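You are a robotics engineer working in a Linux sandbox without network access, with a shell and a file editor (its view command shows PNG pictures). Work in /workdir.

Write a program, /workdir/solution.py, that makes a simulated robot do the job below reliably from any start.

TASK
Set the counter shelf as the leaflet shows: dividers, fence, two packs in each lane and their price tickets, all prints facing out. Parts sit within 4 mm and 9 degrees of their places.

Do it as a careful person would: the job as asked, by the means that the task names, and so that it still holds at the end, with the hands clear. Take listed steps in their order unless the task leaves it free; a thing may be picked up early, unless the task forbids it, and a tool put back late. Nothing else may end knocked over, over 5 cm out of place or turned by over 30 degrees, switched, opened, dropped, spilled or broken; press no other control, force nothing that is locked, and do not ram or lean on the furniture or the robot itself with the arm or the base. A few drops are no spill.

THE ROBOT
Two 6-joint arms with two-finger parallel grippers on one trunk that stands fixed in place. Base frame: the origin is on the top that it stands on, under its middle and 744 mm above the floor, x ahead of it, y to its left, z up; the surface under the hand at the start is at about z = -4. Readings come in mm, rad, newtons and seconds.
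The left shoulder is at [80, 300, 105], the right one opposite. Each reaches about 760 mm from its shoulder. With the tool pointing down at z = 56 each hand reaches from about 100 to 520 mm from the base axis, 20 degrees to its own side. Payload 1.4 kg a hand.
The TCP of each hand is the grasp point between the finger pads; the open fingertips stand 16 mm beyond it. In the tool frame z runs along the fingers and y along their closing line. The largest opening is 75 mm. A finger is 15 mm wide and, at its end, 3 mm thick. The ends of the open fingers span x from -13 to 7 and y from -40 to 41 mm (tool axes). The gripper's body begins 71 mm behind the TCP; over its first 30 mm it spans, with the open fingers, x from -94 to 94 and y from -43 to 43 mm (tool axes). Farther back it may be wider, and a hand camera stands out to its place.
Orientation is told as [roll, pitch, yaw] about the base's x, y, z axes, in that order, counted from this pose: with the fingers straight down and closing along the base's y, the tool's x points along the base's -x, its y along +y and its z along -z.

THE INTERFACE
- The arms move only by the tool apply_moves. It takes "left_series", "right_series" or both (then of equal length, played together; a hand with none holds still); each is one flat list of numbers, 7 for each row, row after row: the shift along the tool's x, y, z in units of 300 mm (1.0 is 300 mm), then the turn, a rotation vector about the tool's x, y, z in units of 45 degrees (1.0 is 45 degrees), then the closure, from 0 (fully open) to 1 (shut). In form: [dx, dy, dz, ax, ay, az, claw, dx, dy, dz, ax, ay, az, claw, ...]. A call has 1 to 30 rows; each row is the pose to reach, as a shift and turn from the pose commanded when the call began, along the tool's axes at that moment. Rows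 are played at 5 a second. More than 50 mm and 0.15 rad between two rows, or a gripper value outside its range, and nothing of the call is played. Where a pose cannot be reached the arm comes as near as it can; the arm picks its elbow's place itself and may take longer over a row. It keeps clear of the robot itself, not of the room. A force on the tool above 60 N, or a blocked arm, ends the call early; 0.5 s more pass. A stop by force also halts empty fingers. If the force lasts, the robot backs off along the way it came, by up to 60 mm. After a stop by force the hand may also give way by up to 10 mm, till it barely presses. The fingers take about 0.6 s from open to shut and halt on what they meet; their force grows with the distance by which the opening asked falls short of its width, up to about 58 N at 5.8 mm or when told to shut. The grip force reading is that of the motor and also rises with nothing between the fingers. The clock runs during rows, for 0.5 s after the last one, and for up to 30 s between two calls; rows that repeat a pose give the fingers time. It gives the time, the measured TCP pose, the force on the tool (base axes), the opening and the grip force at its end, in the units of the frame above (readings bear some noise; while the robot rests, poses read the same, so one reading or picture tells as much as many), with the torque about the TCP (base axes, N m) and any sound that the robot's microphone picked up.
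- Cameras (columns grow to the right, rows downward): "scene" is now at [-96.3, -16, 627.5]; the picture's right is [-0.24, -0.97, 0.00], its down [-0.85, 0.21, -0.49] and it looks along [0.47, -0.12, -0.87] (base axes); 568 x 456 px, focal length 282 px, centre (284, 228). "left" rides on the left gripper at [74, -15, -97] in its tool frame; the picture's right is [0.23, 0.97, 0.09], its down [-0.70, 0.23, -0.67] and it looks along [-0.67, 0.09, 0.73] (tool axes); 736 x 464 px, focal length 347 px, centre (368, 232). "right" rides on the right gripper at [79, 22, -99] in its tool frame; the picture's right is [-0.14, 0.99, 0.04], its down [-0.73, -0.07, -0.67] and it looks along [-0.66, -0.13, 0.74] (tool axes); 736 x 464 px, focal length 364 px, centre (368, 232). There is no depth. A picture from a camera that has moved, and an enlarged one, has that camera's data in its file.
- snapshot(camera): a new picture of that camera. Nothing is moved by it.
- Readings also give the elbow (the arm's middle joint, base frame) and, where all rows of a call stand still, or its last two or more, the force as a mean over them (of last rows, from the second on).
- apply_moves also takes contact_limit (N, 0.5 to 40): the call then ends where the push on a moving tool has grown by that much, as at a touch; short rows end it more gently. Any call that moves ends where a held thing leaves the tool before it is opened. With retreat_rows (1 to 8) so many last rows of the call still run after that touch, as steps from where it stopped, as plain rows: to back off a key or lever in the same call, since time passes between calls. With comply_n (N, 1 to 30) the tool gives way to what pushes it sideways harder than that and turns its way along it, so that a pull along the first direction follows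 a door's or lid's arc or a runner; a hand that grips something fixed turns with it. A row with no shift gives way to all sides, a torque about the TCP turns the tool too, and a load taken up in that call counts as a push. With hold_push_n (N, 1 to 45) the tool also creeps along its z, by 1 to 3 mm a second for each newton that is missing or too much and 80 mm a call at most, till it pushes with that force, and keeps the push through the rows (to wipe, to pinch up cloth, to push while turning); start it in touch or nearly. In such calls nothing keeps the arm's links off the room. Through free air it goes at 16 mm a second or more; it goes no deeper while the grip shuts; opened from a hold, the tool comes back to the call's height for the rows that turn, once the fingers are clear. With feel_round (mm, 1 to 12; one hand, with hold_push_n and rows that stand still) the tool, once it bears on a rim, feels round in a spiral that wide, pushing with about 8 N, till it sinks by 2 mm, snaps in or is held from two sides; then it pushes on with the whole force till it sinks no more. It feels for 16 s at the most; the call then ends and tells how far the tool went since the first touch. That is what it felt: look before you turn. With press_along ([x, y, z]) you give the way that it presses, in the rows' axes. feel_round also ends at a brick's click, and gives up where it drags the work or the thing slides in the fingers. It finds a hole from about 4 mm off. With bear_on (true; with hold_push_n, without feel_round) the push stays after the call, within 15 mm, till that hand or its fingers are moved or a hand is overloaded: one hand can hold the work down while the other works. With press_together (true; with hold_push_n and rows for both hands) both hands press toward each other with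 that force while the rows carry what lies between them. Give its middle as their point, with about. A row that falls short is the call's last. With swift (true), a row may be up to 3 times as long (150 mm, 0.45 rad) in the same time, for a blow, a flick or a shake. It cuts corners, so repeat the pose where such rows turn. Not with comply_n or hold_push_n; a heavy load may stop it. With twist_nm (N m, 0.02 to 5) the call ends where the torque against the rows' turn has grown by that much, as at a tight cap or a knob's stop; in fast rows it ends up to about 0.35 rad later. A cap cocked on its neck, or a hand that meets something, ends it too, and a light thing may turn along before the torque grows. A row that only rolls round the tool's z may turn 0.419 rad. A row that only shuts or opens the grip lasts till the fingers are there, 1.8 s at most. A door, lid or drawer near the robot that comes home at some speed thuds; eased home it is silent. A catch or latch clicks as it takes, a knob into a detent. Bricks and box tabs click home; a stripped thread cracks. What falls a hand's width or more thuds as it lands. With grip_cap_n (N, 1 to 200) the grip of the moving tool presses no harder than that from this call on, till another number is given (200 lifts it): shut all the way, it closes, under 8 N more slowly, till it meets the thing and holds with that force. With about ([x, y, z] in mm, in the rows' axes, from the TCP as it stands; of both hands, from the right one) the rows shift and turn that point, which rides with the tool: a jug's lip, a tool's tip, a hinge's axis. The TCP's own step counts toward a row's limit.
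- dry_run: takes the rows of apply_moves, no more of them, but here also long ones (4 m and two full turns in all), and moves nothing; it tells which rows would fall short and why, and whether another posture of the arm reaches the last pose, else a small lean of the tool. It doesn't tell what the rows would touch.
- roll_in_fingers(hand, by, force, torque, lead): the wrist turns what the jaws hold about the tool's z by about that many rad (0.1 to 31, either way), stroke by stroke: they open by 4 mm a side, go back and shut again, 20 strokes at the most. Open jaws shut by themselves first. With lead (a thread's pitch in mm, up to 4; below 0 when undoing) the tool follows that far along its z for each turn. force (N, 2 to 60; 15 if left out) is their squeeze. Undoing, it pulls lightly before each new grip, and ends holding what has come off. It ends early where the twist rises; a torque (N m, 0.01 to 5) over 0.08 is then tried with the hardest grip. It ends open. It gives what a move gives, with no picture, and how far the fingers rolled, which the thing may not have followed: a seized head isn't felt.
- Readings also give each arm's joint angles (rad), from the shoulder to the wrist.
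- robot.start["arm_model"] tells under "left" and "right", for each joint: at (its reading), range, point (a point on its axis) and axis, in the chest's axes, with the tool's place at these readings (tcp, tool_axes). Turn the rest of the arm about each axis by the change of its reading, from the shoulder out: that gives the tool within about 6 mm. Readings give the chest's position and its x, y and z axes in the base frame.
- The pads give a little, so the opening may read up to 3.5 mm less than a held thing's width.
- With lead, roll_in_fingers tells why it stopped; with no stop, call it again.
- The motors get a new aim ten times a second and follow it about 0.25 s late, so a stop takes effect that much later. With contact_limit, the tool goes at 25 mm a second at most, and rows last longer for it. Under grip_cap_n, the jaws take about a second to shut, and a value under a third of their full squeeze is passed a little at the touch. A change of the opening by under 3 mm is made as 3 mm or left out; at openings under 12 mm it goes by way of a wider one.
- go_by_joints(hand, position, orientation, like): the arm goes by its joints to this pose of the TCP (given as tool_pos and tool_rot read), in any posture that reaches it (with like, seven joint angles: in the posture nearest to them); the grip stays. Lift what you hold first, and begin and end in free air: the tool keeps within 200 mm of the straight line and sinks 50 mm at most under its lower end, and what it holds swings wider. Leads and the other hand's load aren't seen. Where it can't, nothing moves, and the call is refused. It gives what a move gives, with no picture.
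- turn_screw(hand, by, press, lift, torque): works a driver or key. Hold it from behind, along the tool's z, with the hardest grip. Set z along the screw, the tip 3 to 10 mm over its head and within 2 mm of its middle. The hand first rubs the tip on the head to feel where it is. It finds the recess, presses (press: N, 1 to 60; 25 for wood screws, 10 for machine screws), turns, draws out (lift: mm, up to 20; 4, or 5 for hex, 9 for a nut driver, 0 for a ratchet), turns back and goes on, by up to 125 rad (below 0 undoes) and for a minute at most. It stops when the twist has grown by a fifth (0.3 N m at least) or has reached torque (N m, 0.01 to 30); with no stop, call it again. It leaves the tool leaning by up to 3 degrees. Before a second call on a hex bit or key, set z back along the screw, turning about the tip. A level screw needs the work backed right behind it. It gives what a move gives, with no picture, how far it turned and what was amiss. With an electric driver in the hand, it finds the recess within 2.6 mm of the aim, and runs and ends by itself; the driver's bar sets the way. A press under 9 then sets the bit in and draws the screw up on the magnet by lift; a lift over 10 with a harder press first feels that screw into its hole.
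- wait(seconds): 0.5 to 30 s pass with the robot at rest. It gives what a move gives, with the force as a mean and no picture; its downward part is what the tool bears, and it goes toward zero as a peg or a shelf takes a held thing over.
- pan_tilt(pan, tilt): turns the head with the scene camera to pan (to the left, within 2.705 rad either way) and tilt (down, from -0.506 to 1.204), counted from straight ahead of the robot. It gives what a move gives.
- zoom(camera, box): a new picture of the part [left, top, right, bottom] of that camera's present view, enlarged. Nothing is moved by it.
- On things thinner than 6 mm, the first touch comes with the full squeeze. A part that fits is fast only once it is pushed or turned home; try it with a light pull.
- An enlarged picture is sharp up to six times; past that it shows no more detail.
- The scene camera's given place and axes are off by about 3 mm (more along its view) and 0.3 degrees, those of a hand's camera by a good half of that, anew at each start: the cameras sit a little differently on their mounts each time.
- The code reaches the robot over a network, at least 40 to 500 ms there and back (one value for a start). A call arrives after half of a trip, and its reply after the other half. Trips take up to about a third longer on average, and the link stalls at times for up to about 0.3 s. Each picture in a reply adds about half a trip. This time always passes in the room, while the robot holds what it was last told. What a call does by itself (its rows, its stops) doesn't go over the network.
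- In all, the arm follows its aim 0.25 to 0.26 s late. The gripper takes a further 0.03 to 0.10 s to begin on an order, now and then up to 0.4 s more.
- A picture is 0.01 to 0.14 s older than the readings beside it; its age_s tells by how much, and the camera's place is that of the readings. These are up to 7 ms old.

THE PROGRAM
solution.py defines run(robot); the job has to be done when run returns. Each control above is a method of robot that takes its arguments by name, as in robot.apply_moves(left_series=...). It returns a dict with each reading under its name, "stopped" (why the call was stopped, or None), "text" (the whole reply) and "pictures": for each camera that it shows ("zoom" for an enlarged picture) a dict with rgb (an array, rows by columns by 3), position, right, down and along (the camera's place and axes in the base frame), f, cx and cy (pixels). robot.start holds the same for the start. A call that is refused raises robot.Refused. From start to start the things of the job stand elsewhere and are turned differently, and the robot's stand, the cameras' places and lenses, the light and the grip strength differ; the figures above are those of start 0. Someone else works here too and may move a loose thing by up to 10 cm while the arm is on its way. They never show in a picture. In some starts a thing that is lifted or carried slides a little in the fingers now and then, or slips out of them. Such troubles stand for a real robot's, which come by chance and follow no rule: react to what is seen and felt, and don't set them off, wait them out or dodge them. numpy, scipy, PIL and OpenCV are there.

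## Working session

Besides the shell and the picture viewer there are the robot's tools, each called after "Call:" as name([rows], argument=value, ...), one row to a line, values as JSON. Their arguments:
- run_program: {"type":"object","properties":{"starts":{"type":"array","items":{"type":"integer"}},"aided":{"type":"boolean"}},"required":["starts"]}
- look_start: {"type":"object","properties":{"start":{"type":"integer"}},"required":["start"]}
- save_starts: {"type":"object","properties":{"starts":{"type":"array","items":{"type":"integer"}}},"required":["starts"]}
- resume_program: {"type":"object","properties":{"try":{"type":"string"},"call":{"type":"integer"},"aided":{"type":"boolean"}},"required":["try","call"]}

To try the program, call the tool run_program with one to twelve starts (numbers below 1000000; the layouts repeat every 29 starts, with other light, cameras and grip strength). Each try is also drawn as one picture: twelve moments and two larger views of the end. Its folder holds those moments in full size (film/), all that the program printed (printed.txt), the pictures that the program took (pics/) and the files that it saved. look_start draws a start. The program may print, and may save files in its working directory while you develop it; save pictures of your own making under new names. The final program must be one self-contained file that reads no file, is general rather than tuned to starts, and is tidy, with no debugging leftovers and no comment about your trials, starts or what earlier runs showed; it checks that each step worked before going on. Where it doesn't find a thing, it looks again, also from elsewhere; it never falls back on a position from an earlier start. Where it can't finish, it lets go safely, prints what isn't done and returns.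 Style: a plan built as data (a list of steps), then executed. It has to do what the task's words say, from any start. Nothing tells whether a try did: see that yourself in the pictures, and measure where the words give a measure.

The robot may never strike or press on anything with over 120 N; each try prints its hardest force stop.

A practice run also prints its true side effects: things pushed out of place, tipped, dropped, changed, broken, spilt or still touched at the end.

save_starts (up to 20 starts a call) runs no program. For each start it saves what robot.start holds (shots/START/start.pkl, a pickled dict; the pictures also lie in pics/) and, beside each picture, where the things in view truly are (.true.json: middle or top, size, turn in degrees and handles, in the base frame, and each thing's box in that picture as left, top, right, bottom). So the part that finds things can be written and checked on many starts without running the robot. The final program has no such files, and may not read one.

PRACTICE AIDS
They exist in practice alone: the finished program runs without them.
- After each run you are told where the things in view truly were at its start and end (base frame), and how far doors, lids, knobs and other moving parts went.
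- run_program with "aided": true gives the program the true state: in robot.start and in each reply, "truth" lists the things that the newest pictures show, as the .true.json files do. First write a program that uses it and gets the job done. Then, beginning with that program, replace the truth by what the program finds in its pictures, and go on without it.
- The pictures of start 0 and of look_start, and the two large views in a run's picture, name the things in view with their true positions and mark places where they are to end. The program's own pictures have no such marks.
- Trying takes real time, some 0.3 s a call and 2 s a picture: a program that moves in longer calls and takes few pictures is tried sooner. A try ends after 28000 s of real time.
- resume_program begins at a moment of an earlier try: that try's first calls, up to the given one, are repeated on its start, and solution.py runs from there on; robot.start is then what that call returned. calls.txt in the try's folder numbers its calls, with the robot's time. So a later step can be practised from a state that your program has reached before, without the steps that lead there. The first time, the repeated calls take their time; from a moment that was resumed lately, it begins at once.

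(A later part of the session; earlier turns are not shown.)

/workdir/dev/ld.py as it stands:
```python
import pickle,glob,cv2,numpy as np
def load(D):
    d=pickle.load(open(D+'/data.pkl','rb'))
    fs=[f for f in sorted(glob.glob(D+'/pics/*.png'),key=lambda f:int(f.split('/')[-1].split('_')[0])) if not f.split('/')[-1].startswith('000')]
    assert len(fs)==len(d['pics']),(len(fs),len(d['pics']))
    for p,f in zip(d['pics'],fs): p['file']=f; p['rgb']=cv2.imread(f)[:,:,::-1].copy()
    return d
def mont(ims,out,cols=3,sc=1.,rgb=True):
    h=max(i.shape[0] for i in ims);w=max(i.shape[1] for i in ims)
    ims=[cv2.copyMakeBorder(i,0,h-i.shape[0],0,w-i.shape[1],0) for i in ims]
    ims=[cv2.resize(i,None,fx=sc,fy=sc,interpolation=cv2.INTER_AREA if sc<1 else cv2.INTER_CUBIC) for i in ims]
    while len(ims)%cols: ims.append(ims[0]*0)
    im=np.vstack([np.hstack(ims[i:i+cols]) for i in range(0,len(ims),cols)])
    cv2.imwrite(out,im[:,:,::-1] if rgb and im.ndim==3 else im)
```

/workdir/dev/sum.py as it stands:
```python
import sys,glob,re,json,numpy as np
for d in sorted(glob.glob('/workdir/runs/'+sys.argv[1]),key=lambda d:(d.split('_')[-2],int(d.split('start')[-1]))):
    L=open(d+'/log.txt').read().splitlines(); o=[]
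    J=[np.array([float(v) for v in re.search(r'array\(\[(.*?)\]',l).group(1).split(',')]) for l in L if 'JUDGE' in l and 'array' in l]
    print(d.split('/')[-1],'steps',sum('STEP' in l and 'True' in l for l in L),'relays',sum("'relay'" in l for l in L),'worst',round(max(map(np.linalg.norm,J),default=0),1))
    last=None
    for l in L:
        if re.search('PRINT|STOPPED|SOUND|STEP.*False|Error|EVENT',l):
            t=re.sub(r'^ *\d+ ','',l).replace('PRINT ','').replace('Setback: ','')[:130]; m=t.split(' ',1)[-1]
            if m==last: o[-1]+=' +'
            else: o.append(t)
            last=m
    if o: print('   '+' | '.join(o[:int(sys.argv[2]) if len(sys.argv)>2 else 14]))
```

Call:
run_program(starts=[0,1,2,3,4,5,6,7,8,10,11,14], aided=true)

```text
start 0: the program ran to its end; ended at 1395 s after 724 calls; force stops 0; side effects: none; picture: runs/025_start0/film.png
truly, at the start (base frame, mm): counter shelf middle [297.0, -155.0, 56.0], turned 176.0 degrees; shelf divider middle [192.0, 202.0, 23.0], turned -93.0 degrees; shelf divider middle [203.0, 166.0, 23.0], turned -94.0 degrees; shelf divider middle [196.0, 133.0, 23.0], turned -89.0 degrees; front fence middle [140.0, -96.0, 17.0], turned -94.0 degrees; tape pack middle [251.0, -270.0, 33.0], turned 116.0 degrees; tape pack middle [66.0, 111.0, 33.0], turned 29.0 degrees; crayon box middle [-25.0, -228.0, 40.0], turned 33.0 degrees; crayon box middle [410.0, -415.0, 40.0], turned 101.0 degrees; yellow price ticket middle [147.0, -311.0, 17.0], turned -98.0 degrees; chalk box middle [231.0, 269.0, 36.0], turned -44.0 degrees; chalk box middle [66.0, -142.0, 36.0], turned 41.0 degrees; glue stick pack middle [293.0, 123.0, 38.0], turned 116.0 degrees; glue stick pack middle [198.0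, -506.0, 38.0], turned 161.0 degrees; orange price ticket middle [176.0, -322.0, 17.0], turned 86.0 degrees; tester sign middle [433.0, 383.0, 53.0], turned -94.0 degrees
truly, at the end (base frame, mm): counter shelf middle [296.0, -158.0, 56.0], turned 177.0 degrees; shelf divider middle [232.0, -174.0, 33.0], turned 177.0 degrees; shelf divider middle [295.0, -179.0, 33.0], turned 177.0 degrees; shelf divider middle [359.0, -182.0, 33.0], turned 177.0 degrees; front fence middle [298.0, -131.0, 27.0], turned 177.0 degrees; tape pack middle [390.0, -204.0, 48.0], turned 177.0 degrees; tape pack middle [390.0, -163.0, 48.0], turned 177.0 degrees; red price ticket middle [395.0, -107.0, 27.0], turned 177.0 degrees; crayon box middle [328.0, -159.0, 55.0], turned 176.0 degrees; crayon box middle [329.0, -200.0, 55.0], turned 172.0 degrees; yellow price ticket middle [147.0, -311.0, 17.0], turned -98.0 degrees; chalk box middle [261.0, -197.0, 51.0], turned 177.0 degrees; chalk box middle [265.0, -156.0, 51.0], turned 177.0 degrees; glue stick pack middle [200.0, -153.0, 53.0], turned 177.0 degrees; glue stick pack middle [201.0, -196.0, 53.0], turned 177.0 degrees; orange price ticket middle [203.0, -97.0, 27.0], turned 177.0 degrees
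cpu 82 calls 720
judge 13 ['orange pack ([-3.2, 1.9, 0.4], 0.0, 0)', 'yellow ticket ([172.8, 216.3, -9.1], 85.0, 0)']

start 1: the program ran to its end; ended at 1164 s after 660 calls; force stops 0; side effects: none; picture: runs/025_start1/film.png
truly, at the start (base frame, mm): counter shelf middle [345.0, -63.0, 66.0], turned 129.0 degrees; shelf divider middle [191.0, 231.0, 30.0], turned -84.0 degrees; shelf divider middle [205.0, 202.0, 30.0], turned -87.0 degrees; shelf divider middle [202.0, 162.0, 30.0], turned -91.0 degrees; front fence middle [189.0, -67.0, 24.0], turned -84.0 degrees; tape pack middle [243.0, -467.0, 40.0], turned -40.0 degrees; tape pack middle [346.0, -390.0, 40.0], turned 125.0 degrees; red price ticket middle [267.0, -279.0, 24.0], turned 96.0 degrees; crayon box middle [260.0, 356.0, 48.0], turned -76.0 degrees; crayon box middle [393.0, 164.0, 48.0], turned -61.0 degrees; yellow price ticket middle [229.0, -277.0, 24.0], turned -70.0 degrees; chalk box middle [456.0, -416.0, 44.0], turned 70.0 degrees; chalk box middle [295.0, 192.0, 44.0], turned 162.0 degrees; blue price ticket middle [256.0, -372.0, 24.0], turned 98.0 degrees; glue stick pack middle [410.0, 266.0, 46.0], turned 112.0 degrees; glue stick pack middle [484.0, -248.0, 46.0], turned -80.0 degrees
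truly, at the end (base frame, mm): counter shelf middle [345.0, -63.0, 66.0], turned 129.0 degrees; shelf divider middle [372.0, -133.0, 40.0], turned 129.0 degrees; front fence middle [368.0, -45.0, 34.0], turned -51.0 degrees; tape pack middle [412.0, -145.0, 56.0], turned 129.0 degrees; tape pack middle [378.0, -173.0, 56.0], turned 129.0 degrees; red price ticket middle [459.0, -107.0, 34.0], turned 129.0 degrees; crayon box middle [367.0, -93.0, 65.0], turned 129.0 degrees; crayon box middle [332.0, -118.0, 65.0], turned 129.0 degrees; yellow price ticket middle [414.0, -52.0, 34.0], turned 129.0 degrees; chalk box middle [289.0, -64.0, 61.0], turned 129.0 degrees; chalk box middle [324.0, -37.0, 61.0], turned 129.0 degrees; blue price ticket middle [371.0, 2.0, 34.0], turned 129.0 degrees; glue stick pack middle [244.0, -10.0, 63.0], turned 129.0 degrees; glue stick pack middle [278.0, 18.0, 63.0], turned 129.0 degrees; orange price ticket middle [327.0, 57.0, 34.0], turned 129.0 degrees
cpu 73 calls 656
judge 14 ['fence ([-0.5, 0.2, 1.1], -180.0, 0)', 'orange ticket None']

start 2: the program ran to its end; ended at 295 s after 152 calls; force stops 0; side effects: lane divider is still touched; picture: runs/025_start2/film.png
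truly, at the start (base frame, mm): counter shelf middle [367.0, -149.0, 52.0], turned 103.0 degrees; shelf divider middle [238.0, 159.0, 19.0], turned -79.0 degrees; shelf divider middle [229.0, 131.0, 19.0], turned -72.0 degrees; shelf divider middle [239.0, 82.0, 19.0], turned -79.0 degrees; front fence middle [246.0, -138.0, 14.0], turned -79.0 degrees; tape pack middle [405.0, -384.0, 29.0], turned -163.0 degrees; tape pack middle [293.0, 209.0, 29.0], turned -30.0 degrees; red price ticket middle [296.0, -363.0, 14.0], turned -79.0 degrees; crayon box middle [488.0, -96.0, 36.0], turned -179.0 degrees; crayon box middle [332.0, 301.0, 36.0], turned -20.0 degrees; yellow price ticket middle [339.0, -347.0, 14.0], turned 101.0 degrees; chalk box middle [218.0, -375.0, 32.0], turned 5.0 degrees; chalk box middle [231.0, 280.0, 32.0], turned 151.0 degrees; blue price ticket middle [355.0, -425.0, 14.0], turned 100.0 degrees; glue stick pack middle [492.0, -179.0, 34.0], turned -136.0 degrees; glue stick pack middle [225.0, -500.0, 34.0], turned -133.0 degrees
truly, at the end (base frame, mm): counter shelf middle [366.0, -149.0, 52.0], turned 103.0 degrees; shelf divider middle [302.0, -297.0, 674.0], turned -91.0 degrees; shelf divider middle [360.0, -216.0, 29.0], turned -77.0 degrees; front fence middle [246.0, -138.0, 14.0], turned -79.0 degrees; tape pack middle [405.0, -384.0, 29.0], turned -163.0 degrees; crayon box middle [488.0, -96.0, 36.0], turned -179.0 degrees; crayon box middle [332.0, 301.0, 36.0], turned -20.0 degrees; yellow price ticket middle [339.0, -347.0, 14.0], turned 101.0 degrees; glue stick pack middle [492.0, -179.0, 34.0], turned -136.0 degrees
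cpu 27 calls 148
judge 1 ['divider ([-63.9, 0.2, 1.4], 0.0, 0)', 'divider ([-128.0, 0.2, 1.4], 0.0, 0)']

start 3: the program ran to its end; ended at 1640 s after 901 calls; force stops 0; side effects: lane ticket is still touched; picture: runs/025_start3/film.png
truly, at the start (base frame, mm): counter shelf middle [290.0, -272.0, 58.0], turned -99.0 degrees; shelf divider middle [223.0, -5.0, 22.0], turned -93.0 degrees; shelf divider middle [221.0, -46.0, 22.0], turned -93.0 degrees; shelf divider middle [216.0, -76.0, 22.0], turned -96.0 degrees; front fence middle [174.0, -299.0, 15.0], turned -93.0 degrees; tape pack middle [439.0, -139.0, 32.0], turned 68.0 degrees; tape pack middle [203.0, 47.0, 32.0], turned -157.0 degrees; red price ticket middle [175.0, -609.0, 15.0], turned -101.0 degrees; crayon box middle [412.0, -364.0, 40.0], turned -149.0 degrees; crayon box middle [85.0, -577.0, 40.0], turned 87.0 degrees; yellow price ticket middle [196.0, -608.0, 15.0], turned -103.0 degrees; chalk box middle [355.0, -541.0, 36.0], turned -159.0 degrees; chalk box middle [368.0, -46.0, 36.0], turned 149.0 degrees; blue price ticket middle [218.0, -520.0, 15.0], turned -93.0 degrees; glue stick pack middle [245.0, -676.0, 38.0], turned 44.0 degrees; glue stick pack middle [35.0, -489.0, 38.0], turned 102.0 degrees
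truly, at the end (base frame, mm): counter shelf middle [290.0, -272.0, 58.0], turned -99.0 degrees; shelf divider middle [302.0, -346.0, 32.0], turned -99.0 degrees; shelf divider middle [324.0, -206.0, 32.0], turned -99.0 degrees; shelf divider middle [314.0, -276.0, 32.0], turned -99.0 degrees; front fence middle [261.0, -268.0, 26.0], turned 81.0 degrees; tape pack middle [307.0, -168.0, 49.0], turned -99.0 degrees; tape pack middle [349.0, -173.0, 49.0], turned -99.0 degrees; red price ticket middle [246.0, -158.0, 26.0], turned -99.0 degrees; crayon box middle [296.0, -238.0, 57.0], turned -99.0 degrees; crayon box middle [339.0, -244.0, 57.0], turned -99.0 degrees; yellow price ticket middle [279.0, -298.0, 688.0], turned 162.0 degrees; chalk box middle [285.0, -308.0, 53.0], turned -99.0 degrees; chalk box middle [329.0, -314.0, 53.0], turned -99.0 degrees; glue stick pack middle [273.0, -377.0, 55.0], turned -100.0 degrees; glue stick pack middle [318.0, -384.0, 55.0], turned -99.0 degrees
cpu 90 calls 897
judge 12 ['fence ([0.6, 0.5, 0.9], -180.0, 0)', 'yellow ticket ([62.6, 55.6, 662.9], -100.0, 97)']

start 4: the program ran to its end; ended at 224 s after 120 calls; force stops 0; side effects: lane divider is still touched; picture: runs/025_start4/film.png
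truly, at the start (base frame, mm): counter shelf middle [329.0, 58.0, 68.0], turned 88.0 degrees; shelf divider middle [243.0, 346.0, 30.0], turned -93.0 degrees; shelf divider middle [233.0, 309.0, 30.0], turned -85.0 degrees; front fence middle [197.0, 83.0, 24.0], turned -93.0 degrees; tape pack middle [420.0, 305.0, 41.0], turned 124.0 degrees; tape pack middle [155.0, 464.0, 41.0], turned 147.0 degrees; red price ticket middle [248.0, -215.0, 24.0], turned -90.0 degrees; crayon box middle [433.0, -117.0, 50.0], turned 124.0 degrees; crayon box middle [348.0, -212.0, 50.0], turned -14.0 degrees; yellow price ticket middle [242.0, -137.0, 24.0], turned -93.0 degrees; chalk box middle [337.0, 316.0, 45.0], turned -97.0 degrees; chalk box middle [459.0, 168.0, 45.0], turned 29.0 degrees; blue price ticket middle [186.0, -220.0, 24.0], turned 87.0 degrees; glue stick pack middle [136.0, -59.0, 48.0], turned 86.0 degrees; glue stick pack middle [219.0, -66.0, 48.0], turned -8.0 degrees; orange price ticket middle [190.0, -134.0, 24.0], turned 87.0 degrees
truly, at the end (base frame, mm): counter shelf middle [329.0, 58.0, 68.0], turned 88.0 degrees; front fence middle [197.0, 83.0, 24.0], turned -93.0 degrees; tape pack middle [420.0, 305.0, 41.0], turned 124.0 degrees; crayon box middle [433.0, -117.0, 50.0], turned 124.0 degrees; yellow price ticket middle [242.0, -137.0, 24.0], turned -93.0 degrees; chalk box middle [337.0, 316.0, 45.0], turned -97.0 degrees; chalk box middle [459.0, 168.0, 45.0], turned 29.0 degrees; glue stick pack middle [219.0, -66.0, 48.0], turned -8.0 degrees
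cpu 20 calls 116
judge 0 ['divider ([320.8, 81.0, -9.7], 7.0, 0)', 'divider ([247.5, 81.0, -9.7], 7.0, 0)']

start 5: the program ran to its end; ended at 287 s after 189 calls; force stops 0; side effects: lane divider is still touched; picture: runs/025_start5/film.png
truly, at the start (base frame, mm): counter shelf middle [372.0, 165.0, 58.0], turned -89.0 degrees; shelf divider middle [286.0, 426.0, 23.0], turned -95.0 degrees; shelf divider middle [252.0, 388.0, 23.0], turned -89.0 degrees; shelf divider middle [257.0, 352.0, 23.0], turned -82.0 degrees; front fence middle [225.0, 125.0, 17.0], turned -93.0 degrees; tape pack middle [329.0, -282.0, 33.0], turned 137.0 degrees; tape pack middle [107.0, -5.0, 33.0], turned -57.0 degrees; red price ticket middle [268.0, -98.0, 17.0], turned -93.0 degrees; crayon box middle [169.0, 406.0, 41.0], turned 61.0 degrees; crayon box middle [515.0, -240.0, 41.0], turned -140.0 degrees; yellow price ticket middle [254.0, -186.0, 17.0], turned -87.0 degrees; chalk box middle [173.0, 229.0, 37.0], turned -3.0 degrees; chalk box middle [491.0, 68.0, 37.0], turned -170.0 degrees; blue price ticket middle [232.0, -93.0, 17.0], turned -100.0 degrees; glue stick pack middle [403.0, 512.0, 39.0], turned -1.0 degrees; glue stick pack middle [482.0, -161.0, 39.0], turned 156.0 degrees
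truly, at the end (base frame, mm): counter shelf middle [389.0, 166.0, 58.0], turned -95.0 degrees; shelf divider middle [265.0, 307.0, 696.0], turned -86.0 degrees; shelf divider middle [257.0, 352.0, 23.0], turned -82.0 degrees; front fence middle [225.0, 125.0, 17.0], turned -93.0 degrees; chalk box middle [173.0, 229.0, 37.0], turned -3.0 degrees; chalk box middle [491.0, 68.0, 37.0], turned -170.0 degrees
cpu 25 calls 185
judge 0 ['divider ([-106.6, -169.4, -9.3], 13.0, 0)', 'divider ([-173.8, -169.4, -9.3], 13.0, 0)']

start 6: the program ran to its end; ended at 483 s after 308 calls; force stops 0; side effects: lane divider is still touched; picture: runs/025_start6/film.png
truly, at the start (base frame, mm): counter shelf middle [301.0, -35.0, 63.0], turned -97.0 degrees; shelf divider middle [250.0, 266.0, 28.0], turned -97.0 degrees; shelf divider middle [232.0, 240.0, 28.0], turned -86.0 degrees; shelf divider middle [249.0, 184.0, 28.0], turned -97.0 degrees; front fence middle [181.0, -24.0, 22.0], turned -97.0 degrees; tape pack middle [3.0, -126.0, 38.0], turned -103.0 degrees; tape pack middle [332.0, -415.0, 38.0], turned 94.0 degrees; red price ticket middle [174.0, -324.0, 22.0], turned 77.0 degrees; crayon box middle [502.0, 265.0, 46.0], turned 57.0 degrees; crayon box middle [417.0, -41.0, 46.0], turned 92.0 degrees; yellow price ticket middle [175.0, -237.0, 22.0], turned -103.0 degrees; chalk box middle [380.0, 265.0, 42.0], turned -121.0 degrees; chalk box middle [355.0, 152.0, 42.0], turned 150.0 degrees; blue price ticket middle [201.0, -328.0, 22.0], turned 83.0 degrees; glue stick pack middle [412.0, -162.0, 44.0], turned -140.0 degrees; glue stick pack middle [313.0, -256.0, 44.0], turned -128.0 degrees
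truly, at the end (base frame, mm): counter shelf middle [301.0, -35.0, 63.0], turned -97.0 degrees; shelf divider middle [310.0, 305.0, 669.0], turned -89.0 degrees; shelf divider middle [324.0, -38.0, 38.0], turned -97.0 degrees; shelf divider middle [332.0, 31.0, 38.0], turned -98.0 degrees; front fence middle [181.0, -24.0, 22.0], turned -97.0 degrees; crayon box middle [417.0, -41.0, 46.0], turned 92.0 degrees; chalk box middle [355.0, 152.0, 42.0], turned 150.0 degrees; glue stick pack middle [412.0, -162.0, 44.0], turned -140.0 degrees; glue stick pack middle [313.0, -256.0, 44.0], turned -128.0 degrees
cpu 31 calls 304
judge 2 ['divider ([-68.6, 0.9, 0.3], 0.0, 0)', 'fence ([3.7, -91.5, -9.2], 0.0, 0)']

start 7: the program ran to its end; ended at 1627 s after 1046 calls; force stops 0; side effects: none; picture: runs/025_start7/film.png
truly, at the start (base frame, mm): counter shelf middle [325.0, -63.0, 63.0], turned -79.0 degrees; shelf divider middle [171.0, 179.0, 26.0], turned -79.0 degrees; shelf divider middle [206.0, 141.0, 26.0], turned -76.0 degrees; shelf divider middle [199.0, 115.0, 26.0], turned -80.0 degrees; front fence middle [217.0, -115.0, 19.0], turned -82.0 degrees; tape pack middle [429.0, 35.0, 36.0], turned 113.0 degrees; tape pack middle [623.0, -364.0, 36.0], turned 11.0 degrees; red price ticket middle [295.0, -305.0, 19.0], turned -80.0 degrees; crayon box middle [408.0, 153.0, 45.0], turned -106.0 degrees; yellow price ticket middle [309.0, -389.0, 19.0], turned 100.0 degrees; chalk box middle [86.0, 158.0, 41.0], turned 94.0 degrees; chalk box middle [296.0, 135.0, 41.0], turned 23.0 degrees; blue price ticket middle [279.0, -400.0, 19.0], turned 82.0 degrees; glue stick pack middle [315.0, 328.0, 43.0], turned 71.0 degrees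; glue stick pack middle [439.0, -458.0, 43.0], turned -67.0 degrees; orange price ticket middle [262.0, -304.0, 19.0], turned -75.0 degrees
truly, at the end (base frame, mm): counter shelf middle [325.0, -63.0, 63.0], turned -79.0 degrees; shelf divider middle [171.0, 179.0, 26.0], turned -79.0 degrees; shelf divider middle [346.0, -58.0, 36.0], turned -79.0 degrees; shelf divider middle [334.0, 13.0, 36.0], turned -79.0 degrees; front fence middle [296.0, -69.0, 30.0], turned -79.0 degrees; tape pack middle [429.0, 35.0, 36.0], turned 113.0 degrees; tape pack middle [350.0, 52.0, 53.0], turned -79.0 degrees; red price ticket middle [243.0, 32.0, 30.0], turned -79.0 degrees; crayon box middle [318.0, -28.0, 62.0], turned -79.0 degrees; crayon box middle [362.0, -19.0, 62.0], turned -79.0 degrees; yellow price ticket middle [257.0, -39.0, 30.0], turned -79.0 degrees; chalk box middle [332.0, -97.0, 58.0], turned -79.0 degrees; chalk box middle [377.0, -88.0, 58.0], turned -78.0 degrees; blue price ticket middle [271.0, -110.0, 30.0], turned -79.0 degrees; glue stick pack middle [348.0, -169.0, 60.0], turned -79.0 degrees; glue stick pack middle [391.0, -160.0, 60.0], turned -79.0 degrees
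cpu 106 calls 1042
judge 13 ['divider ([-73.3, -1.8, 0.5], 0.0, 0)', 'red pack ([0.5, 46.0, 0.5], 0.0, 0)']

start 8: the program ran to its end; ended at 797 s after 628 calls; force stops 0; side effects: lane fence is still touched; picture: runs/025_start8/film.png
truly, at the start (base frame, mm): counter shelf middle [343.0, 172.0, 52.0], turned -107.0 degrees; shelf divider middle [202.0, 457.0, 20.0], turned -85.0 degrees; shelf divider middle [215.0, 420.0, 20.0], turned -85.0 degrees; shelf divider middle [225.0, 373.0, 20.0], turned -77.0 degrees; front fence middle [205.0, 175.0, 14.0], turned -82.0 degrees; tape pack middle [437.0, -210.0, 29.0], turned -38.0 degrees; tape pack middle [433.0, 6.0, 29.0], turned 49.0 degrees; red price ticket middle [269.0, -62.0, 14.0], turned -83.0 degrees; crayon box middle [367.0, 517.0, 36.0], turned 19.0 degrees; crayon box middle [134.0, -148.0, 36.0], turned -140.0 degrees; yellow price ticket middle [236.0, -61.0, 14.0], turned -100.0 degrees; chalk box middle [295.0, 419.0, 33.0], turned -129.0 degrees; chalk box middle [227.0, 540.0, 33.0], turned 123.0 degrees; blue price ticket middle [222.0, -138.0, 14.0], turned 92.0 degrees; glue stick pack middle [74.0, 461.0, 35.0], turned -45.0 degrees; glue stick pack middle [142.0, -53.0, 35.0], turned -177.0 degrees
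truly, at the end (base frame, mm): counter shelf middle [365.0, 231.0, 52.0], turned -107.0 degrees; shelf divider middle [386.0, 224.0, 29.0], turned -107.0 degrees; shelf divider middle [354.0, 135.0, 15.0], turned 159.0 degrees; front fence middle [317.0, 295.0, 666.0], turned -176.0 degrees; tape pack middle [433.0, 6.0, 29.0], turned 49.0 degrees; red price ticket middle [269.0, -62.0, 14.0], turned -83.0 degrees; glue stick pack middle [142.0, -53.0, 35.0], turned -177.0 degrees
cpu 77 calls 624
judge 1 ['divider ([64.6, 1.4, 1.4], 0.0, 0)', 'divider ([31.0, -3.2, -12.6], 86.0, 90)']

start 10: the program ran to its end; ended at 474 s after 249 calls; force stops 0; side effects: lane tape is still touched; picture: runs/025_start10/film.png
truly, at the start (base frame, mm): counter shelf middle [374.0, -24.0, 52.0], turned -64.0 degrees; shelf divider middle [217.0, 176.0, 18.0], turned -90.0 degrees; shelf divider middle [219.0, 149.0, 18.0], turned -84.0 degrees; shelf divider middle [226.0, 123.0, 18.0], turned -78.0 degrees; front fence middle [239.0, -97.0, 12.0], turned -78.0 degrees; tape pack middle [425.0, 272.0, 28.0], turned 118.0 degrees; tape pack middle [416.0, 178.0, 28.0], turned -104.0 degrees; red price ticket middle [338.0, -302.0, 12.0], turned -78.0 degrees; crayon box middle [510.0, -359.0, 35.0], turned -37.0 degrees; yellow price ticket middle [355.0, -376.0, 12.0], turned 102.0 degrees; chalk box middle [324.0, 264.0, 32.0], turned -108.0 degrees; chalk box middle [601.0, -307.0, 32.0], turned -145.0 degrees; blue price ticket middle [306.0, -310.0, 12.0], turned 109.0 degrees; glue stick pack middle [401.0, -264.0, 33.0], turned 157.0 degrees; glue stick pack middle [153.0, 242.0, 33.0], turned 151.0 degrees; orange price ticket middle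 [325.0, -387.0, 12.0], turned -64.0 degrees
truly, at the end (base frame, mm): counter shelf middle [375.0, -23.0, 52.0], turned -64.0 degrees; shelf divider middle [423.0, -73.0, 28.0], turned -64.0 degrees; shelf divider middle [395.0, -14.0, 28.0], turned -64.0 degrees; shelf divider middle [366.0, 44.0, 28.0], turned -64.0 degrees; front fence middle [351.0, -36.0, 22.0], turned -64.0 degrees; tape pack middle [425.0, 272.0, 28.0], turned 118.0 degrees; tape pack middle [266.0, 300.0, 717.0], turned -92.0 degrees; chalk box middle [324.0, 264.0, 32.0], turned -108.0 degrees
cpu 40 calls 245
judge 4 ['red pack ([-145.4, 132.5, -13.9], -178.0, 0)', 'blue pack ([-312.9, 38.2, -13.4], -44.0, 0)']

start 11: the program ran to its end; ended at 1776 s after 1021 calls; force stops 0; side effects: none; picture: runs/025_start11/film.png
truly, at the start (base frame, mm): counter shelf middle [317.0, -259.0, 60.0], turned -85.0 degrees; shelf divider middle [207.0, 25.0, 24.0], turned -70.0 degrees; shelf divider middle [228.0, -14.0, 24.0], turned -89.0 degrees; shelf divider middle [220.0, -79.0, 24.0], turned -83.0 degrees; front fence middle [216.0, -283.0, 18.0], turned -85.0 degrees; tape pack middle [479.0, -406.0, 34.0], turned -49.0 degrees; tape pack middle [444.0, -265.0, 34.0], turned 116.0 degrees; red price ticket middle [252.0, -499.0, 18.0], turned 96.0 degrees; crayon box middle [169.0, -395.0, 43.0], turned 81.0 degrees; crayon box middle [144.0, -550.0, 43.0], turned -96.0 degrees; yellow price ticket middle [268.0, -571.0, 18.0], turned 94.0 degrees; chalk box middle [409.0, -29.0, 38.0], turned 179.0 degrees; chalk box middle [453.0, 73.0, 38.0], turned 29.0 degrees; blue price ticket middle [299.0, -589.0, 18.0], turned 96.0 degrees; glue stick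 pack middle [129.0, -133.0, 41.0], turned 160.0 degrees; orange price ticket middle [290.0, -496.0, 18.0], turned 95.0 degrees
truly, at the end (base frame, mm): counter shelf middle [317.0, -259.0, 60.0], turned -85.0 degrees; shelf divider middle [347.0, -327.0, 34.0], turned -85.0 degrees; shelf divider middle [335.0, -187.0, 34.0], turned -86.0 degrees; shelf divider middle [220.0, -79.0, 24.0], turned -83.0 degrees; front fence middle [288.0, -262.0, 28.0], turned 95.0 degrees; tape pack middle [354.0, -150.0, 51.0], turned -86.0 degrees; tape pack middle [310.0, -154.0, 51.0], turned -85.0 degrees; red price ticket middle [249.0, -159.0, 28.0], turned -85.0 degrees; crayon box middle [316.0, -224.0, 59.0], turned -86.0 degrees; crayon box middle [360.0, -220.0, 59.0], turned -86.0 degrees; yellow price ticket middle [254.0, -229.0, 28.0], turned -86.0 degrees; chalk box middle [321.0, -295.0, 55.0], turned -86.0 degrees; chalk box middle [363.0, -290.0, 55.0], turned -85.0 degrees; blue price ticket middle [260.0, -298.0, 28.0], turned -86.0 degrees; glue stick pack middle [326.0, -364.0, 57.0], turned -86.0 degrees; glue stick pack middle [371.0, -361.0, 57.0], turned -85.0 degrees
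cpu 114 calls 1017
judge 13 ['divider ([-70.2, 1.4, 0.5], -1.0, 0)', 'fence ([0.5, 0.5, 1.0], -180.0, 0)']

start 14: the program crashed; ended at 47 s after 49 calls; force stops 0; side effects: none; picture: runs/025_start14/film.png
truly, at the start (base frame, mm): counter shelf middle [275.0, -391.0, 55.0], turned -115.0 degrees; shelf divider middle [199.0, -138.0, 21.0], turned -99.0 degrees; shelf divider middle [196.0, -168.0, 21.0], turned -101.0 degrees; shelf divider middle [187.0, -216.0, 21.0], turned -99.0 degrees; front fence middle [118.0, -423.0, 15.0], turned -99.0 degrees; tape pack middle [176.0, -793.0, 30.0], turned -77.0 degrees; tape pack middle [-11.0, -653.0, 30.0], turned 94.0 degrees; red price ticket middle [90.0, -642.0, 15.0], turned -99.0 degrees; crayon box middle [487.0, -232.0, 38.0], turned -10.0 degrees; crayon box middle [295.0, -40.0, 38.0], turned 123.0 degrees; yellow price ticket middle [104.0, -720.0, 15.0], turned -98.0 degrees; chalk box middle [14.0, -492.0, 34.0], turned 55.0 degrees; chalk box middle [230.0, -724.0, 34.0], turned -18.0 degrees; blue price ticket middle [124.0, -727.0, 15.0], turned 81.0 degrees; glue stick pack middle [94.0, -60.0, 36.0], turned 49.0 degrees; glue stick pack middle [367.0, -217.0, 36.0], turned -80.0 degrees
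truly, at the end (base frame, mm): counter shelf middle [275.0, -391.0, 55.0], turned -115.0 degrees; shelf divider middle [199.0, -138.0, 21.0], turned -99.0 degrees; shelf divider middle [196.0, -168.0, 21.0], turned -101.0 degrees; shelf divider middle [187.0, -216.0, 21.0], turned -99.0 degrees; front fence middle [118.0, -423.0, 15.0], turned -99.0 degrees; red price ticket middle [90.0, -642.0, 15.0], turned -99.0 degrees; crayon box middle [487.0, -232.0, 38.0], turned -10.0 degrees; crayon box middle [295.0, -40.0, 38.0], turned 123.0 degrees; chalk box middle [230.0, -724.0, 34.0], turned -18.0 degrees; glue stick pack middle [94.0, -60.0, 36.0], turned 49.0 degrees; glue stick pack middle [367.0, -217.0, 36.0], turned -80.0 degrees; orange price ticket middle [115.0, -636.0, 15.0], turned 73.0 degrees
Traceback (most recent call last):
  File "solution.py", line 1885, in run
    worker.survey()
    ~~~~~~~~~~~~~^^
  File "solution.py", line 1901, in g
    try: r=f(self,*a,**k)
           ~^^^^^^^^^^^^^
  File "solution.py", line 1517, in survey
    raise Setback("the shelf or its leaflet is not to be seen")
<run_path>.Setback: the shelf or its leaflet is not to be seen
cpu 6 calls 46
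Traceback (most recent call last):
  File "solution.py", line 1997, in run
    _judge(robot); robot.pan_tilt(pan=2.6,tilt=-.5)
    ~~~~~~^^^^^^^
  File "solution.py", line 1935, in _judge
    for st in build_plan(w.lanes):
              ~~~~~~~~~~^^^^^^^^^
  File "solution.py", line 1831, in build_plan
    lane_x = {colour: (lane - 1.5) * LANE_PITCH for lane, colour in enumerate(lanes)}
                                                                    ~~~~~~~~~^^^^^^^
TypeError: 'NoneType' object is not iterable
```

```bash
cd /workdir && python dev/sum.py '025*' 20
```

```text
025_start0 steps 14 relays 5 worst 277.0
   c657 no way is found to bring the yellow ticket to its place. + + + | c660 STEP ticket yellow False | c661 no way is found to bring the blue ticket to its place. + + + | c664 STEP ticket blue False
025_start1 steps 16 relays 3 worst 2.8
025_start2 steps 1 relays 0 worst 325.1
   c91 the divider is not seen in the fingers. + + + | c146 STEP divider None False
025_start3 steps 13 relays 8 worst 668.2
   c230 the red pack faces the other way. | c735 the yellow ticket doesn't go into its place. + + + | c895 STEP ticket yellow False
025_start4 steps 0 relays 0 worst 382.8
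   c64 the divider is not seen in the fingers. + + + | c114 STEP divider None False
025_start5 steps 0 relays 0 worst 427.9
   c48 the divider is not where it was. | c136 the shelf has been moved. + + | c183 STEP divider None False
025_start6 steps 2 relays 4 worst 406.8
   c160 the divider doesn't go into its place. + + + | c302 STEP divider None False
025_start7 steps 14 relays 6 worst 73.3
   c142 the divider is not where it was. + + + | c232 STEP divider None False | c532 the red pack is not where it was. + + + | c709 STEP pack red False
025_start8 steps 1 relays 0 worst 644.7
   c91 the hand's camera doesn't find the shelf. | c98 STOPPED stopped in row 5 (left hand): the held thing left the tool; the commanded pose is now the measured one | c98 the left arm stopped: stopped in row 5 (left hand): the held thing left the tool; the commanded pose is now the measured one. | c98 The divider has slipped out of the fingers. | c129 the divider is not where it was. + | c161 STEP divider None False | c191 the divider is not where it was. + + + | c285 STEP divider None False | c389 the fence doesn't go into its place. + + + | c622 STEP fence None False
025_start10 steps 4 relays 0 worst 399.8
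   c225 the hand's camera doesn't find the shelf. + + + | c243 STEP pack red False
025_start11 steps 15 relays 7 worst 70.2
   c73 the divider is not where it was. + + + | c157 STEP divider None False | c371 the blue pack doesn't go into its place. | c598 the red pack is not where it was. | c826 the yellow pack faces the other way.
025_start14 steps 0 relays 0 worst 0
```

```bash
cd /workdir && cat dev/lg.sh dev/m.py dev/tt.py dev/ed.py; dev/lg.sh runs/025_start2 78 112 | cut -c1-190; dev/lg.sh runs/025_start4 48 75 | cut -c1-190
```

```text
#!/bin/bash
# lg.sh run c0 c1 [pattern]
awk -v a=$2 -v b=$3 '{n=substr($2,2)+0} n>=a&&n<=b' /workdir/runs/$1/log.txt | grep -E "${4:-.}" | sed -E 's/ +/ /g; s/\[ /[/g' | cut -c1-170
import sys,glob; sys.path.insert(0,'/workdir/dev')
from ld import *
D=glob.glob('/workdir/runs/'+sys.argv[1])[0]; cols=int(sys.argv[2]); sc=float(sys.argv[3])
fs=[f for n in sys.argv[4:] for f in sorted(glob.glob(f'{D}/f{int(n):03d}*.jpg' if n.isdigit() else f'{D}/{n}'))]
ims=[cv2.imread(f) for f in fs]
for i,f in zip(ims,fs): cv2.putText(i,f.split('/')[-1],(4,18),0,.6,(0,0,255),2)
mont(ims,'/workdir/v/a.png',cols,sc,False)
import json,sys,glob,math
import numpy as np
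d=glob.glob('/workdir/runs/'+sys.argv[1])[0]; name=sys.argv[2]; a,b=(int(x) for x in sys.argv[3:5]) if len(sys.argv)>3 else (0,9999)
last=None; S=None
for l in open(d+'/truth.txt'):
    n,j=l.split(' ',1); t=json.loads(j); t=t['things'] if isinstance(t,dict) else t
    for x in t:
        if x['name']=='counter shelf': S=x
    o=[]
    for x in t:
        if name in x['name'] and 'centre' in x:
            y=math.radians(S['yaw']); v=np.array(x['centre'])-S['centre']; c,s=math.cos(y),math.sin(y)
            l=(round(c*v[0]+s*v[1],1),round(-s*v[0]+c*v[1],1),x['centre'][2]-S['foot_top_z'][0])
            o.append((x['centre'],x['yaw'],x['tilt']) if abs(l[0])>150 or abs(l[1])>80 or 'counter' in name else ('sh',*map(float,l),(x['yaw']-S['yaw']+180)%360-180,x['tilt'],x['foot_top_z']))
    if o and o!=last and a<=int(n)<=b: print(n,*[x for x in o if not last or x not in last]); last=o
import glob
def F(f): return glob.glob(f'/workdir/src/{f}*')[0] if f[0].isdigit() else '/workdir/'+f
def sub(f,a,b,c=1):
    f=F(f); s=open(f).read(); assert a in s,(f,a); open(f,'w').write(s.replace(a,b,c))
def span(f,a,b,new):
    """replace from a up to (not including) b; b=None: to the end"""
    f=F(f); s=open(f).read(); i=s.index(a); j=len(s) if b is None else s.index(b,i+1); open(f,'w').write(s[:i]+new+s[j:])awk: fatal: cannot open file `/workdir/runs/runs/025_start2/log.txt' for reading: No such file or directory
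awk: fatal: cannot open file `/workdir/runs/runs/025_start4/log.txt' for reading: No such file or directory
```

```bash
cd /workdir && dev/lg.sh 025_start2 68 112; echo; dev/lg.sh 025_start4 38 75
```

```text
 130 c68 MOVE divider ('right', 'shelf', 1.3, [227.0, 129.0], [345.0, -154.0], 'z', [0.0, 0.0, -1.0], 'y', [0.0, 1.0, 0.0])
 138 c70 watch #20 s0.75/148 [-0.8 0.1 0.2]
 140 c71 open 15.6 16.0 0.1
 140 c72 locate r True s0.78/1409 [1.1 0.3 0.7 0.1 0.1 -0.1]
 140 c72 refit divider True #21 s0.91/108 [0.1 0.2 0.1 0.1 0.1 0.2] front 0.0 False
 144 c73 glide 5 off [0.4 -0.5 1.6] trim [0.3 -0.4 0.3]
 144 c74 locate r True s0.84/1192 [1. -0. 0.7 0. 0.1 -0.1]
 144 c74 refit divider True #22 s0.86/98 [-0. 0. 0.2 -0. 0. -0.1] front 0.0 False
 149 c75 glide 7 off [0.3 1.5 1.7] trim [0.2 -0.2 0.2]
 149 c76 locate r True s0.82/935 [0.9 0.6 1.1 0.3 -0.1 0. ]
 149 c76 refit divider True #23 s0.74/100 [-0.2 -0. 0.1 -0.1 0. -0.1] front 0.0 False
 152 c77 open 0 3.0 36.8
 156 c78 glide 6 off [1.5 1.3 5.2] trim [0.1 -0.9 0.5]
 162 c82 watch #24 s0.76/775 [0.8 0. -0.4]
 162 c83 locate r True s0.79/976 [0.6 -0.3 -0.5 0. 0.1 -0.1]
 162 c83 shelf #25 s0.84/697 [0. -0.1 0. 0. 0. 0. ]
 162 c83 hold #26 s0.94/65 [-0.8 0.1 -1.1 -0. 0.3 0.1] foot-target [14.7 16.3 40.5 -0.1 1.1 -0.4] F [3.4, 2.6, 2.4]
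 167 c84 glide 6 off [-0.7 -0.7 -2.5] trim [-0.6 -1.4 -0.5]
 167 c86 locate r True s0.77/846 [0.1 -0.3 -0.8 -0.1 0.1 0. ]
 167 c86 shelf #27 s0.83/622 [0.1 0.1 -0.1 0. 0. 0. ]
 167 c86 hold #28 s0.88/18 [-1. 0.1 -1.1 -0.2 0.4 0. ] foot-target [-0.6 -0.6 30.6 0.1 0.3 0.1] F [0.1, -0.6, -0.5]
 172 c87 glide 4 off [-0.5 -0.8 -0.9] trim [-0.3 -1.2 0.1]
 175 c88 glide 5 off [-0.5 -0.7 -0. ] trim [-0.3 -1.2 0.1]
 179 c89 glide 5 off [-0.2 -0.6 1.9] trim [-0.3 -1.2 0.1]
 179 c91 locate r True s0.58/264 [0.6 -0.2 -0.7 -0.1 -0.2 -0. ]
 179 c91 shelf #29 s0.83/107 [0.2 0.1 -0.5 -0. 0.2 0.1]
 179 c91 hold #30 s0.08/1 [-1. 0.1 -1.1 -0.2 0.4 0. ] foot-target [-1. -0.4 1.2 0.2 -0.1 0.1] F [-0.7, 0.3, -1.3]
 179 c91 PRINT Setback: the divider is not seen in the fingers.
 185 c92 glide 11 off [-0.3 -1.1 -2.7] trim [-0.3 -1.2 0.1]
 185 c93 MOVE divider ('right', 'shelf', 0.9, None, [344.0, -154.0], 'z', [0.0, 0.0, -1.0], 'y', [0.0, 1.0, 0.0])
 187 c96 locate r True s0.78/990 [-1. -0.9 -1.2 -0.1 0.4 -0.1]
 187 c96 shelf #32 s0.84/692 [0. -0. 0. 0. 0. 0.]
 187 c96 hold #33 s0.96/78 [-0.9 0.1 -1.2 -0.1 0.1 0.1] foot-target [19.4 14.3 42.1 0.2 -0.7 0.2] F [-6.9, -2.8, -2.4]
 193 c97 glide 7 off [0.8 -0. -0.9] trim [-0.3 -1.2 0.1]
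 193 c99 locate r True s0.77/850 [0.6 0. -0.4 -0.1 -0.1 0. ]
 193 c99 shelf #34 s0.83/627 [0.1 0.1 -0.1 0. 0. 0. ]
 193 c99 hold #35 s0.90/18 [-0.8 0. -1.1 -0.2 0.4 0.1] foot-target [-1.4 -0.8 31.2 0.2 0.5 0.1] F [0.0, -0.5, -0.4]
 197 c100 glide 1 off [-0.3 -1.9 -0.3] trim [-0.6 -1.2 0.3]
 197 c102 locate r True s0.78/869 [0.4 0.4 -0.5 0. -0. 0. ]
 197 c102 shelf #36 s0.84/635 [0.1 0. -0.1 0. 0. 0. ]
 197 c102 hold #37 s0.87/18 [-0.9 0.1 -1. -0.3 0.4 0. ] foot-target [-0.7 -2.2 32.6 -0.2 0. -0.1] F [1.4, 1.2, -0.6]
 201 c103 glide 1 off [-0.3 -1.4 0.6] trim [-0.5 -0.2 0.3]
 201 c105 locate r True s0.78/874 [0.3 -0.5 -0.4 0. 0.1 -0.1]
 201 c105 shelf #38 s0.84/642 [0.1 0.1 -0.1 0. 0. 0. ]
 201 c105 hold #39 s0.85/22 [-0.9 0.1 -1. -0.3 0.4 0. ] foot-target [-0.4 -0.6 33.2 -0. -0. -0. ] F [-0.7, -0.3, -1.1]
 206 c106 glide 5 off [-0.6 -0.2 -0.6] trim [-0.4 0.4 0.2]
 209 c107 glide 5 off [-1. -0.1 0.4] trim [-0.4 0.4 0.2]
 213 c108 glide 5 off [-0. 0.6 1.3] trim [-0.4 0.4 0.2]
 213 c110 locate r True s0.60/262 [0.5 0.2 -0.6 0. -0.2 0. ]
 213 c110 shelf #40 s0.84/104 [0.2 0. -0.5 0. 0.2 0.1]
 213 c110 hold #41 s0.84/104 [-0.9 0.1 -1. -0.3 0.4 0. ] foot-target [-0.6 0. 0.8 -0. 0.1 -0.1] F [0.4, 1.3, 0.5]
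 213 c110 PRINT Setback: the divider is not seen in the fingers.
 219 c111 glide 11 off [-0.2 -0.2 -2. ] trim [-0.4 0.4 0.2]
 219 c112 MOVE divider ('right', 'shelf', 0.9, None, [344.0, -154.0], 'z', [0.0, 0.0, -1.0], 'y', [0.0, 1.0, 0.0])

 64 c38 locate l True #6 s0.71/1686 [1.3 -1.7 2.7 -0. -0.1 -0. ]
 64 c39 MOVE divider ('left', 'shelf', 1.0, [252.0, 390.0], [312.0, -18.0], 'z', [0.0, 0.0, -1.0], 'y', [0.0, 1.0, 0.0])
 72 c42 open 22.0 22.0 0.0
 72 c43 locate l True s0.55/453 [-5.6 0.8 1.3 0.1 -0. -0.1]
 72 c43 refit divider True #8 s0.75/93 [0.5 -0. 0.1 -0.1 -0. -0. ] front 0.0 False
 76 c44 glide 5 off [0.7 0.5 0.6] trim [0. 0. 0.3]
 76 c45 locate l True s0.55/447 [-0.8 1. 1.5 0.2 0. -0.2]
 76 c45 refit divider True #9 s0.67/106 [0.5 0.1 0. -0. -0. 0. ] front 0.0 False
 81 c46 glide 7 off [-1.1 -0.6 -0.3] trim [-0.2 -0.1 0.1]
 81 c47 locate l True s0.57/387 [-1.8 -0.2 1.3 0.3 -0.1 -0.4]
 81 c47 refit divider True #10 s0.60/123 [0. 0. -0. -0.1 0. 0. ] front 0.0 False
 83 c48 open 0 3.6 34.8
 87 c49 glide 7 off [-0.2 -0.2 0.3] trim [0.2 0. 0.5]
 93 c54 locate l True s0.77/1083 [-0.9 -0.2 -1.6 0.1 0.2 -0.2]
 93 c54 shelf #11 s0.84/588 [0.1 -0.1 -0. 0.1 0. 0.1]
 93 c54 hold #12 s0.85/53 [-1. -0.4 -0.9 0.2 0.9 -0. ] foot-target [10.8 20.6 51.5 -0.2 0.9 -0.4] F [-4.7, 5.7, -3.5]
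 98 c55 glide 7 off [0.6 -0.1 1.6] trim [0.3 0.1 0.4]
 98 c57 locate l True s0.77/1061 [-0.1 -0.6 -0.3 -0.3 0.2 -0.1]
 98 c57 shelf #13 s0.83/568 [0.2 -0.2 -0.3 0.1 0. 0.1]
 98 c57 hold #14 s0.84/15 [-1. -0.3 -0.8 0.3 0.9 0. ] foot-target [-0.1 0.5 39.5 -0.1 -0.2 -0. ] F [2.9, -2.7, 1.2]
 102 c58 glide 5 off [-0. 0.7 0.2] trim [0.1 0.1 0.2]
 106 c59 glide 4 off [0.5 -0. -0.7] trim [0.1 0.1 0.2]
 109 c60 glide 4 off [-0. -0. -1.1] trim [0.1 0.1 0.2]
 112 c61 glide 4 off [-0.5 0. 2.5] trim [0.1 0.1 0.2]
 115 c62 glide 3 off [-0.1 0.4 5.6] trim [0.1 0.1 0.2]
 115 c64 locate l True s0.72/243 [0.3 -0.2 0.3 0.1 0. -0. ]
 115 c64 shelf #15 s0.71/49 [-0.1 0. 0.3 -0. -0.1 0. ]
 115 c64 hold #16 s0.71/49 [-1. -0.3 -0.8 0.3 0.9 0. ] foot-target [-0.5 -0.6 0.5 -0.5 0.2 -0.1] F [-1.5, 3.6, 0.7]
 115 c64 PRINT Setback: the divider is not seen in the fingers.
 121 c65 glide 13 off [0.5 0.7 -1.6] trim [0.1 0.1 0.2]
 121 c66 MOVE divider ('left', 'shelf', 0.7, None, [312.0, -18.0], 'z', [0.0, 0.0, -1.0], 'y', [0.0, 1.0, 0.0])
 123 c69 locate l True s0.77/1079 [-0.2 1.3 -0.3 -0. 0.2 0. ]
 123 c69 shelf #18 s0.84/588 [0.2 -0. 0.1 0.1 0.1 0.1]
 123 c69 hold #19 s0.90/63 [-1.3 -0.4 -0.2 0.3 1.7 0. ] foot-target [18.4 13.7 50.3 -0.6 0.5 0. ] F [-3.7, 2.3, -1.7]
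 128 c70 glide 7 off [-0.1 1.6 -2.6] trim [0.1 0.1 0.2]
 128 c72 locate l True s0.76/1036 [-0.7 -0.8 0.1 -0.1 0. -0.2]
 128 c72 shelf #20 s0.83/570 [0.2 -0.3 -0.3 0.2 0. 0.1]
 128 c72 hold #21 s0.80/11 [-1.3 -0.3 -0.2 0.3 1.8 0.1] foot-target [-0.2 4.2 35.6 0.5 0.6 0.4] F [0.0, 0.3, -0.6]
 132 c73 glide 2 off [0.7 0.6 -1.8] trim [0.1 -0.7 0.6]
 132 c75 locate l True s0.77/1053 [0.2 -0. -0.6 -0.1 0.1 0. ]
 132 c75 shelf #22 s0.82/567 [0.2 -0.3 -0.3 0.2 0. 0.1]
 132 c75 hold #23 s0.81/11 [-1.3 -0.2 -0.1 0.3 1.7 0. ] foot-target [-0.1 0.2 36.9 0.3 0. 0. ] F [-1.9, 2.5, -1.1]
```

```bash
cd /workdir && python dev/m.py '025_start2' 2 0.8 26 28 30
```

```text
(no output)
```

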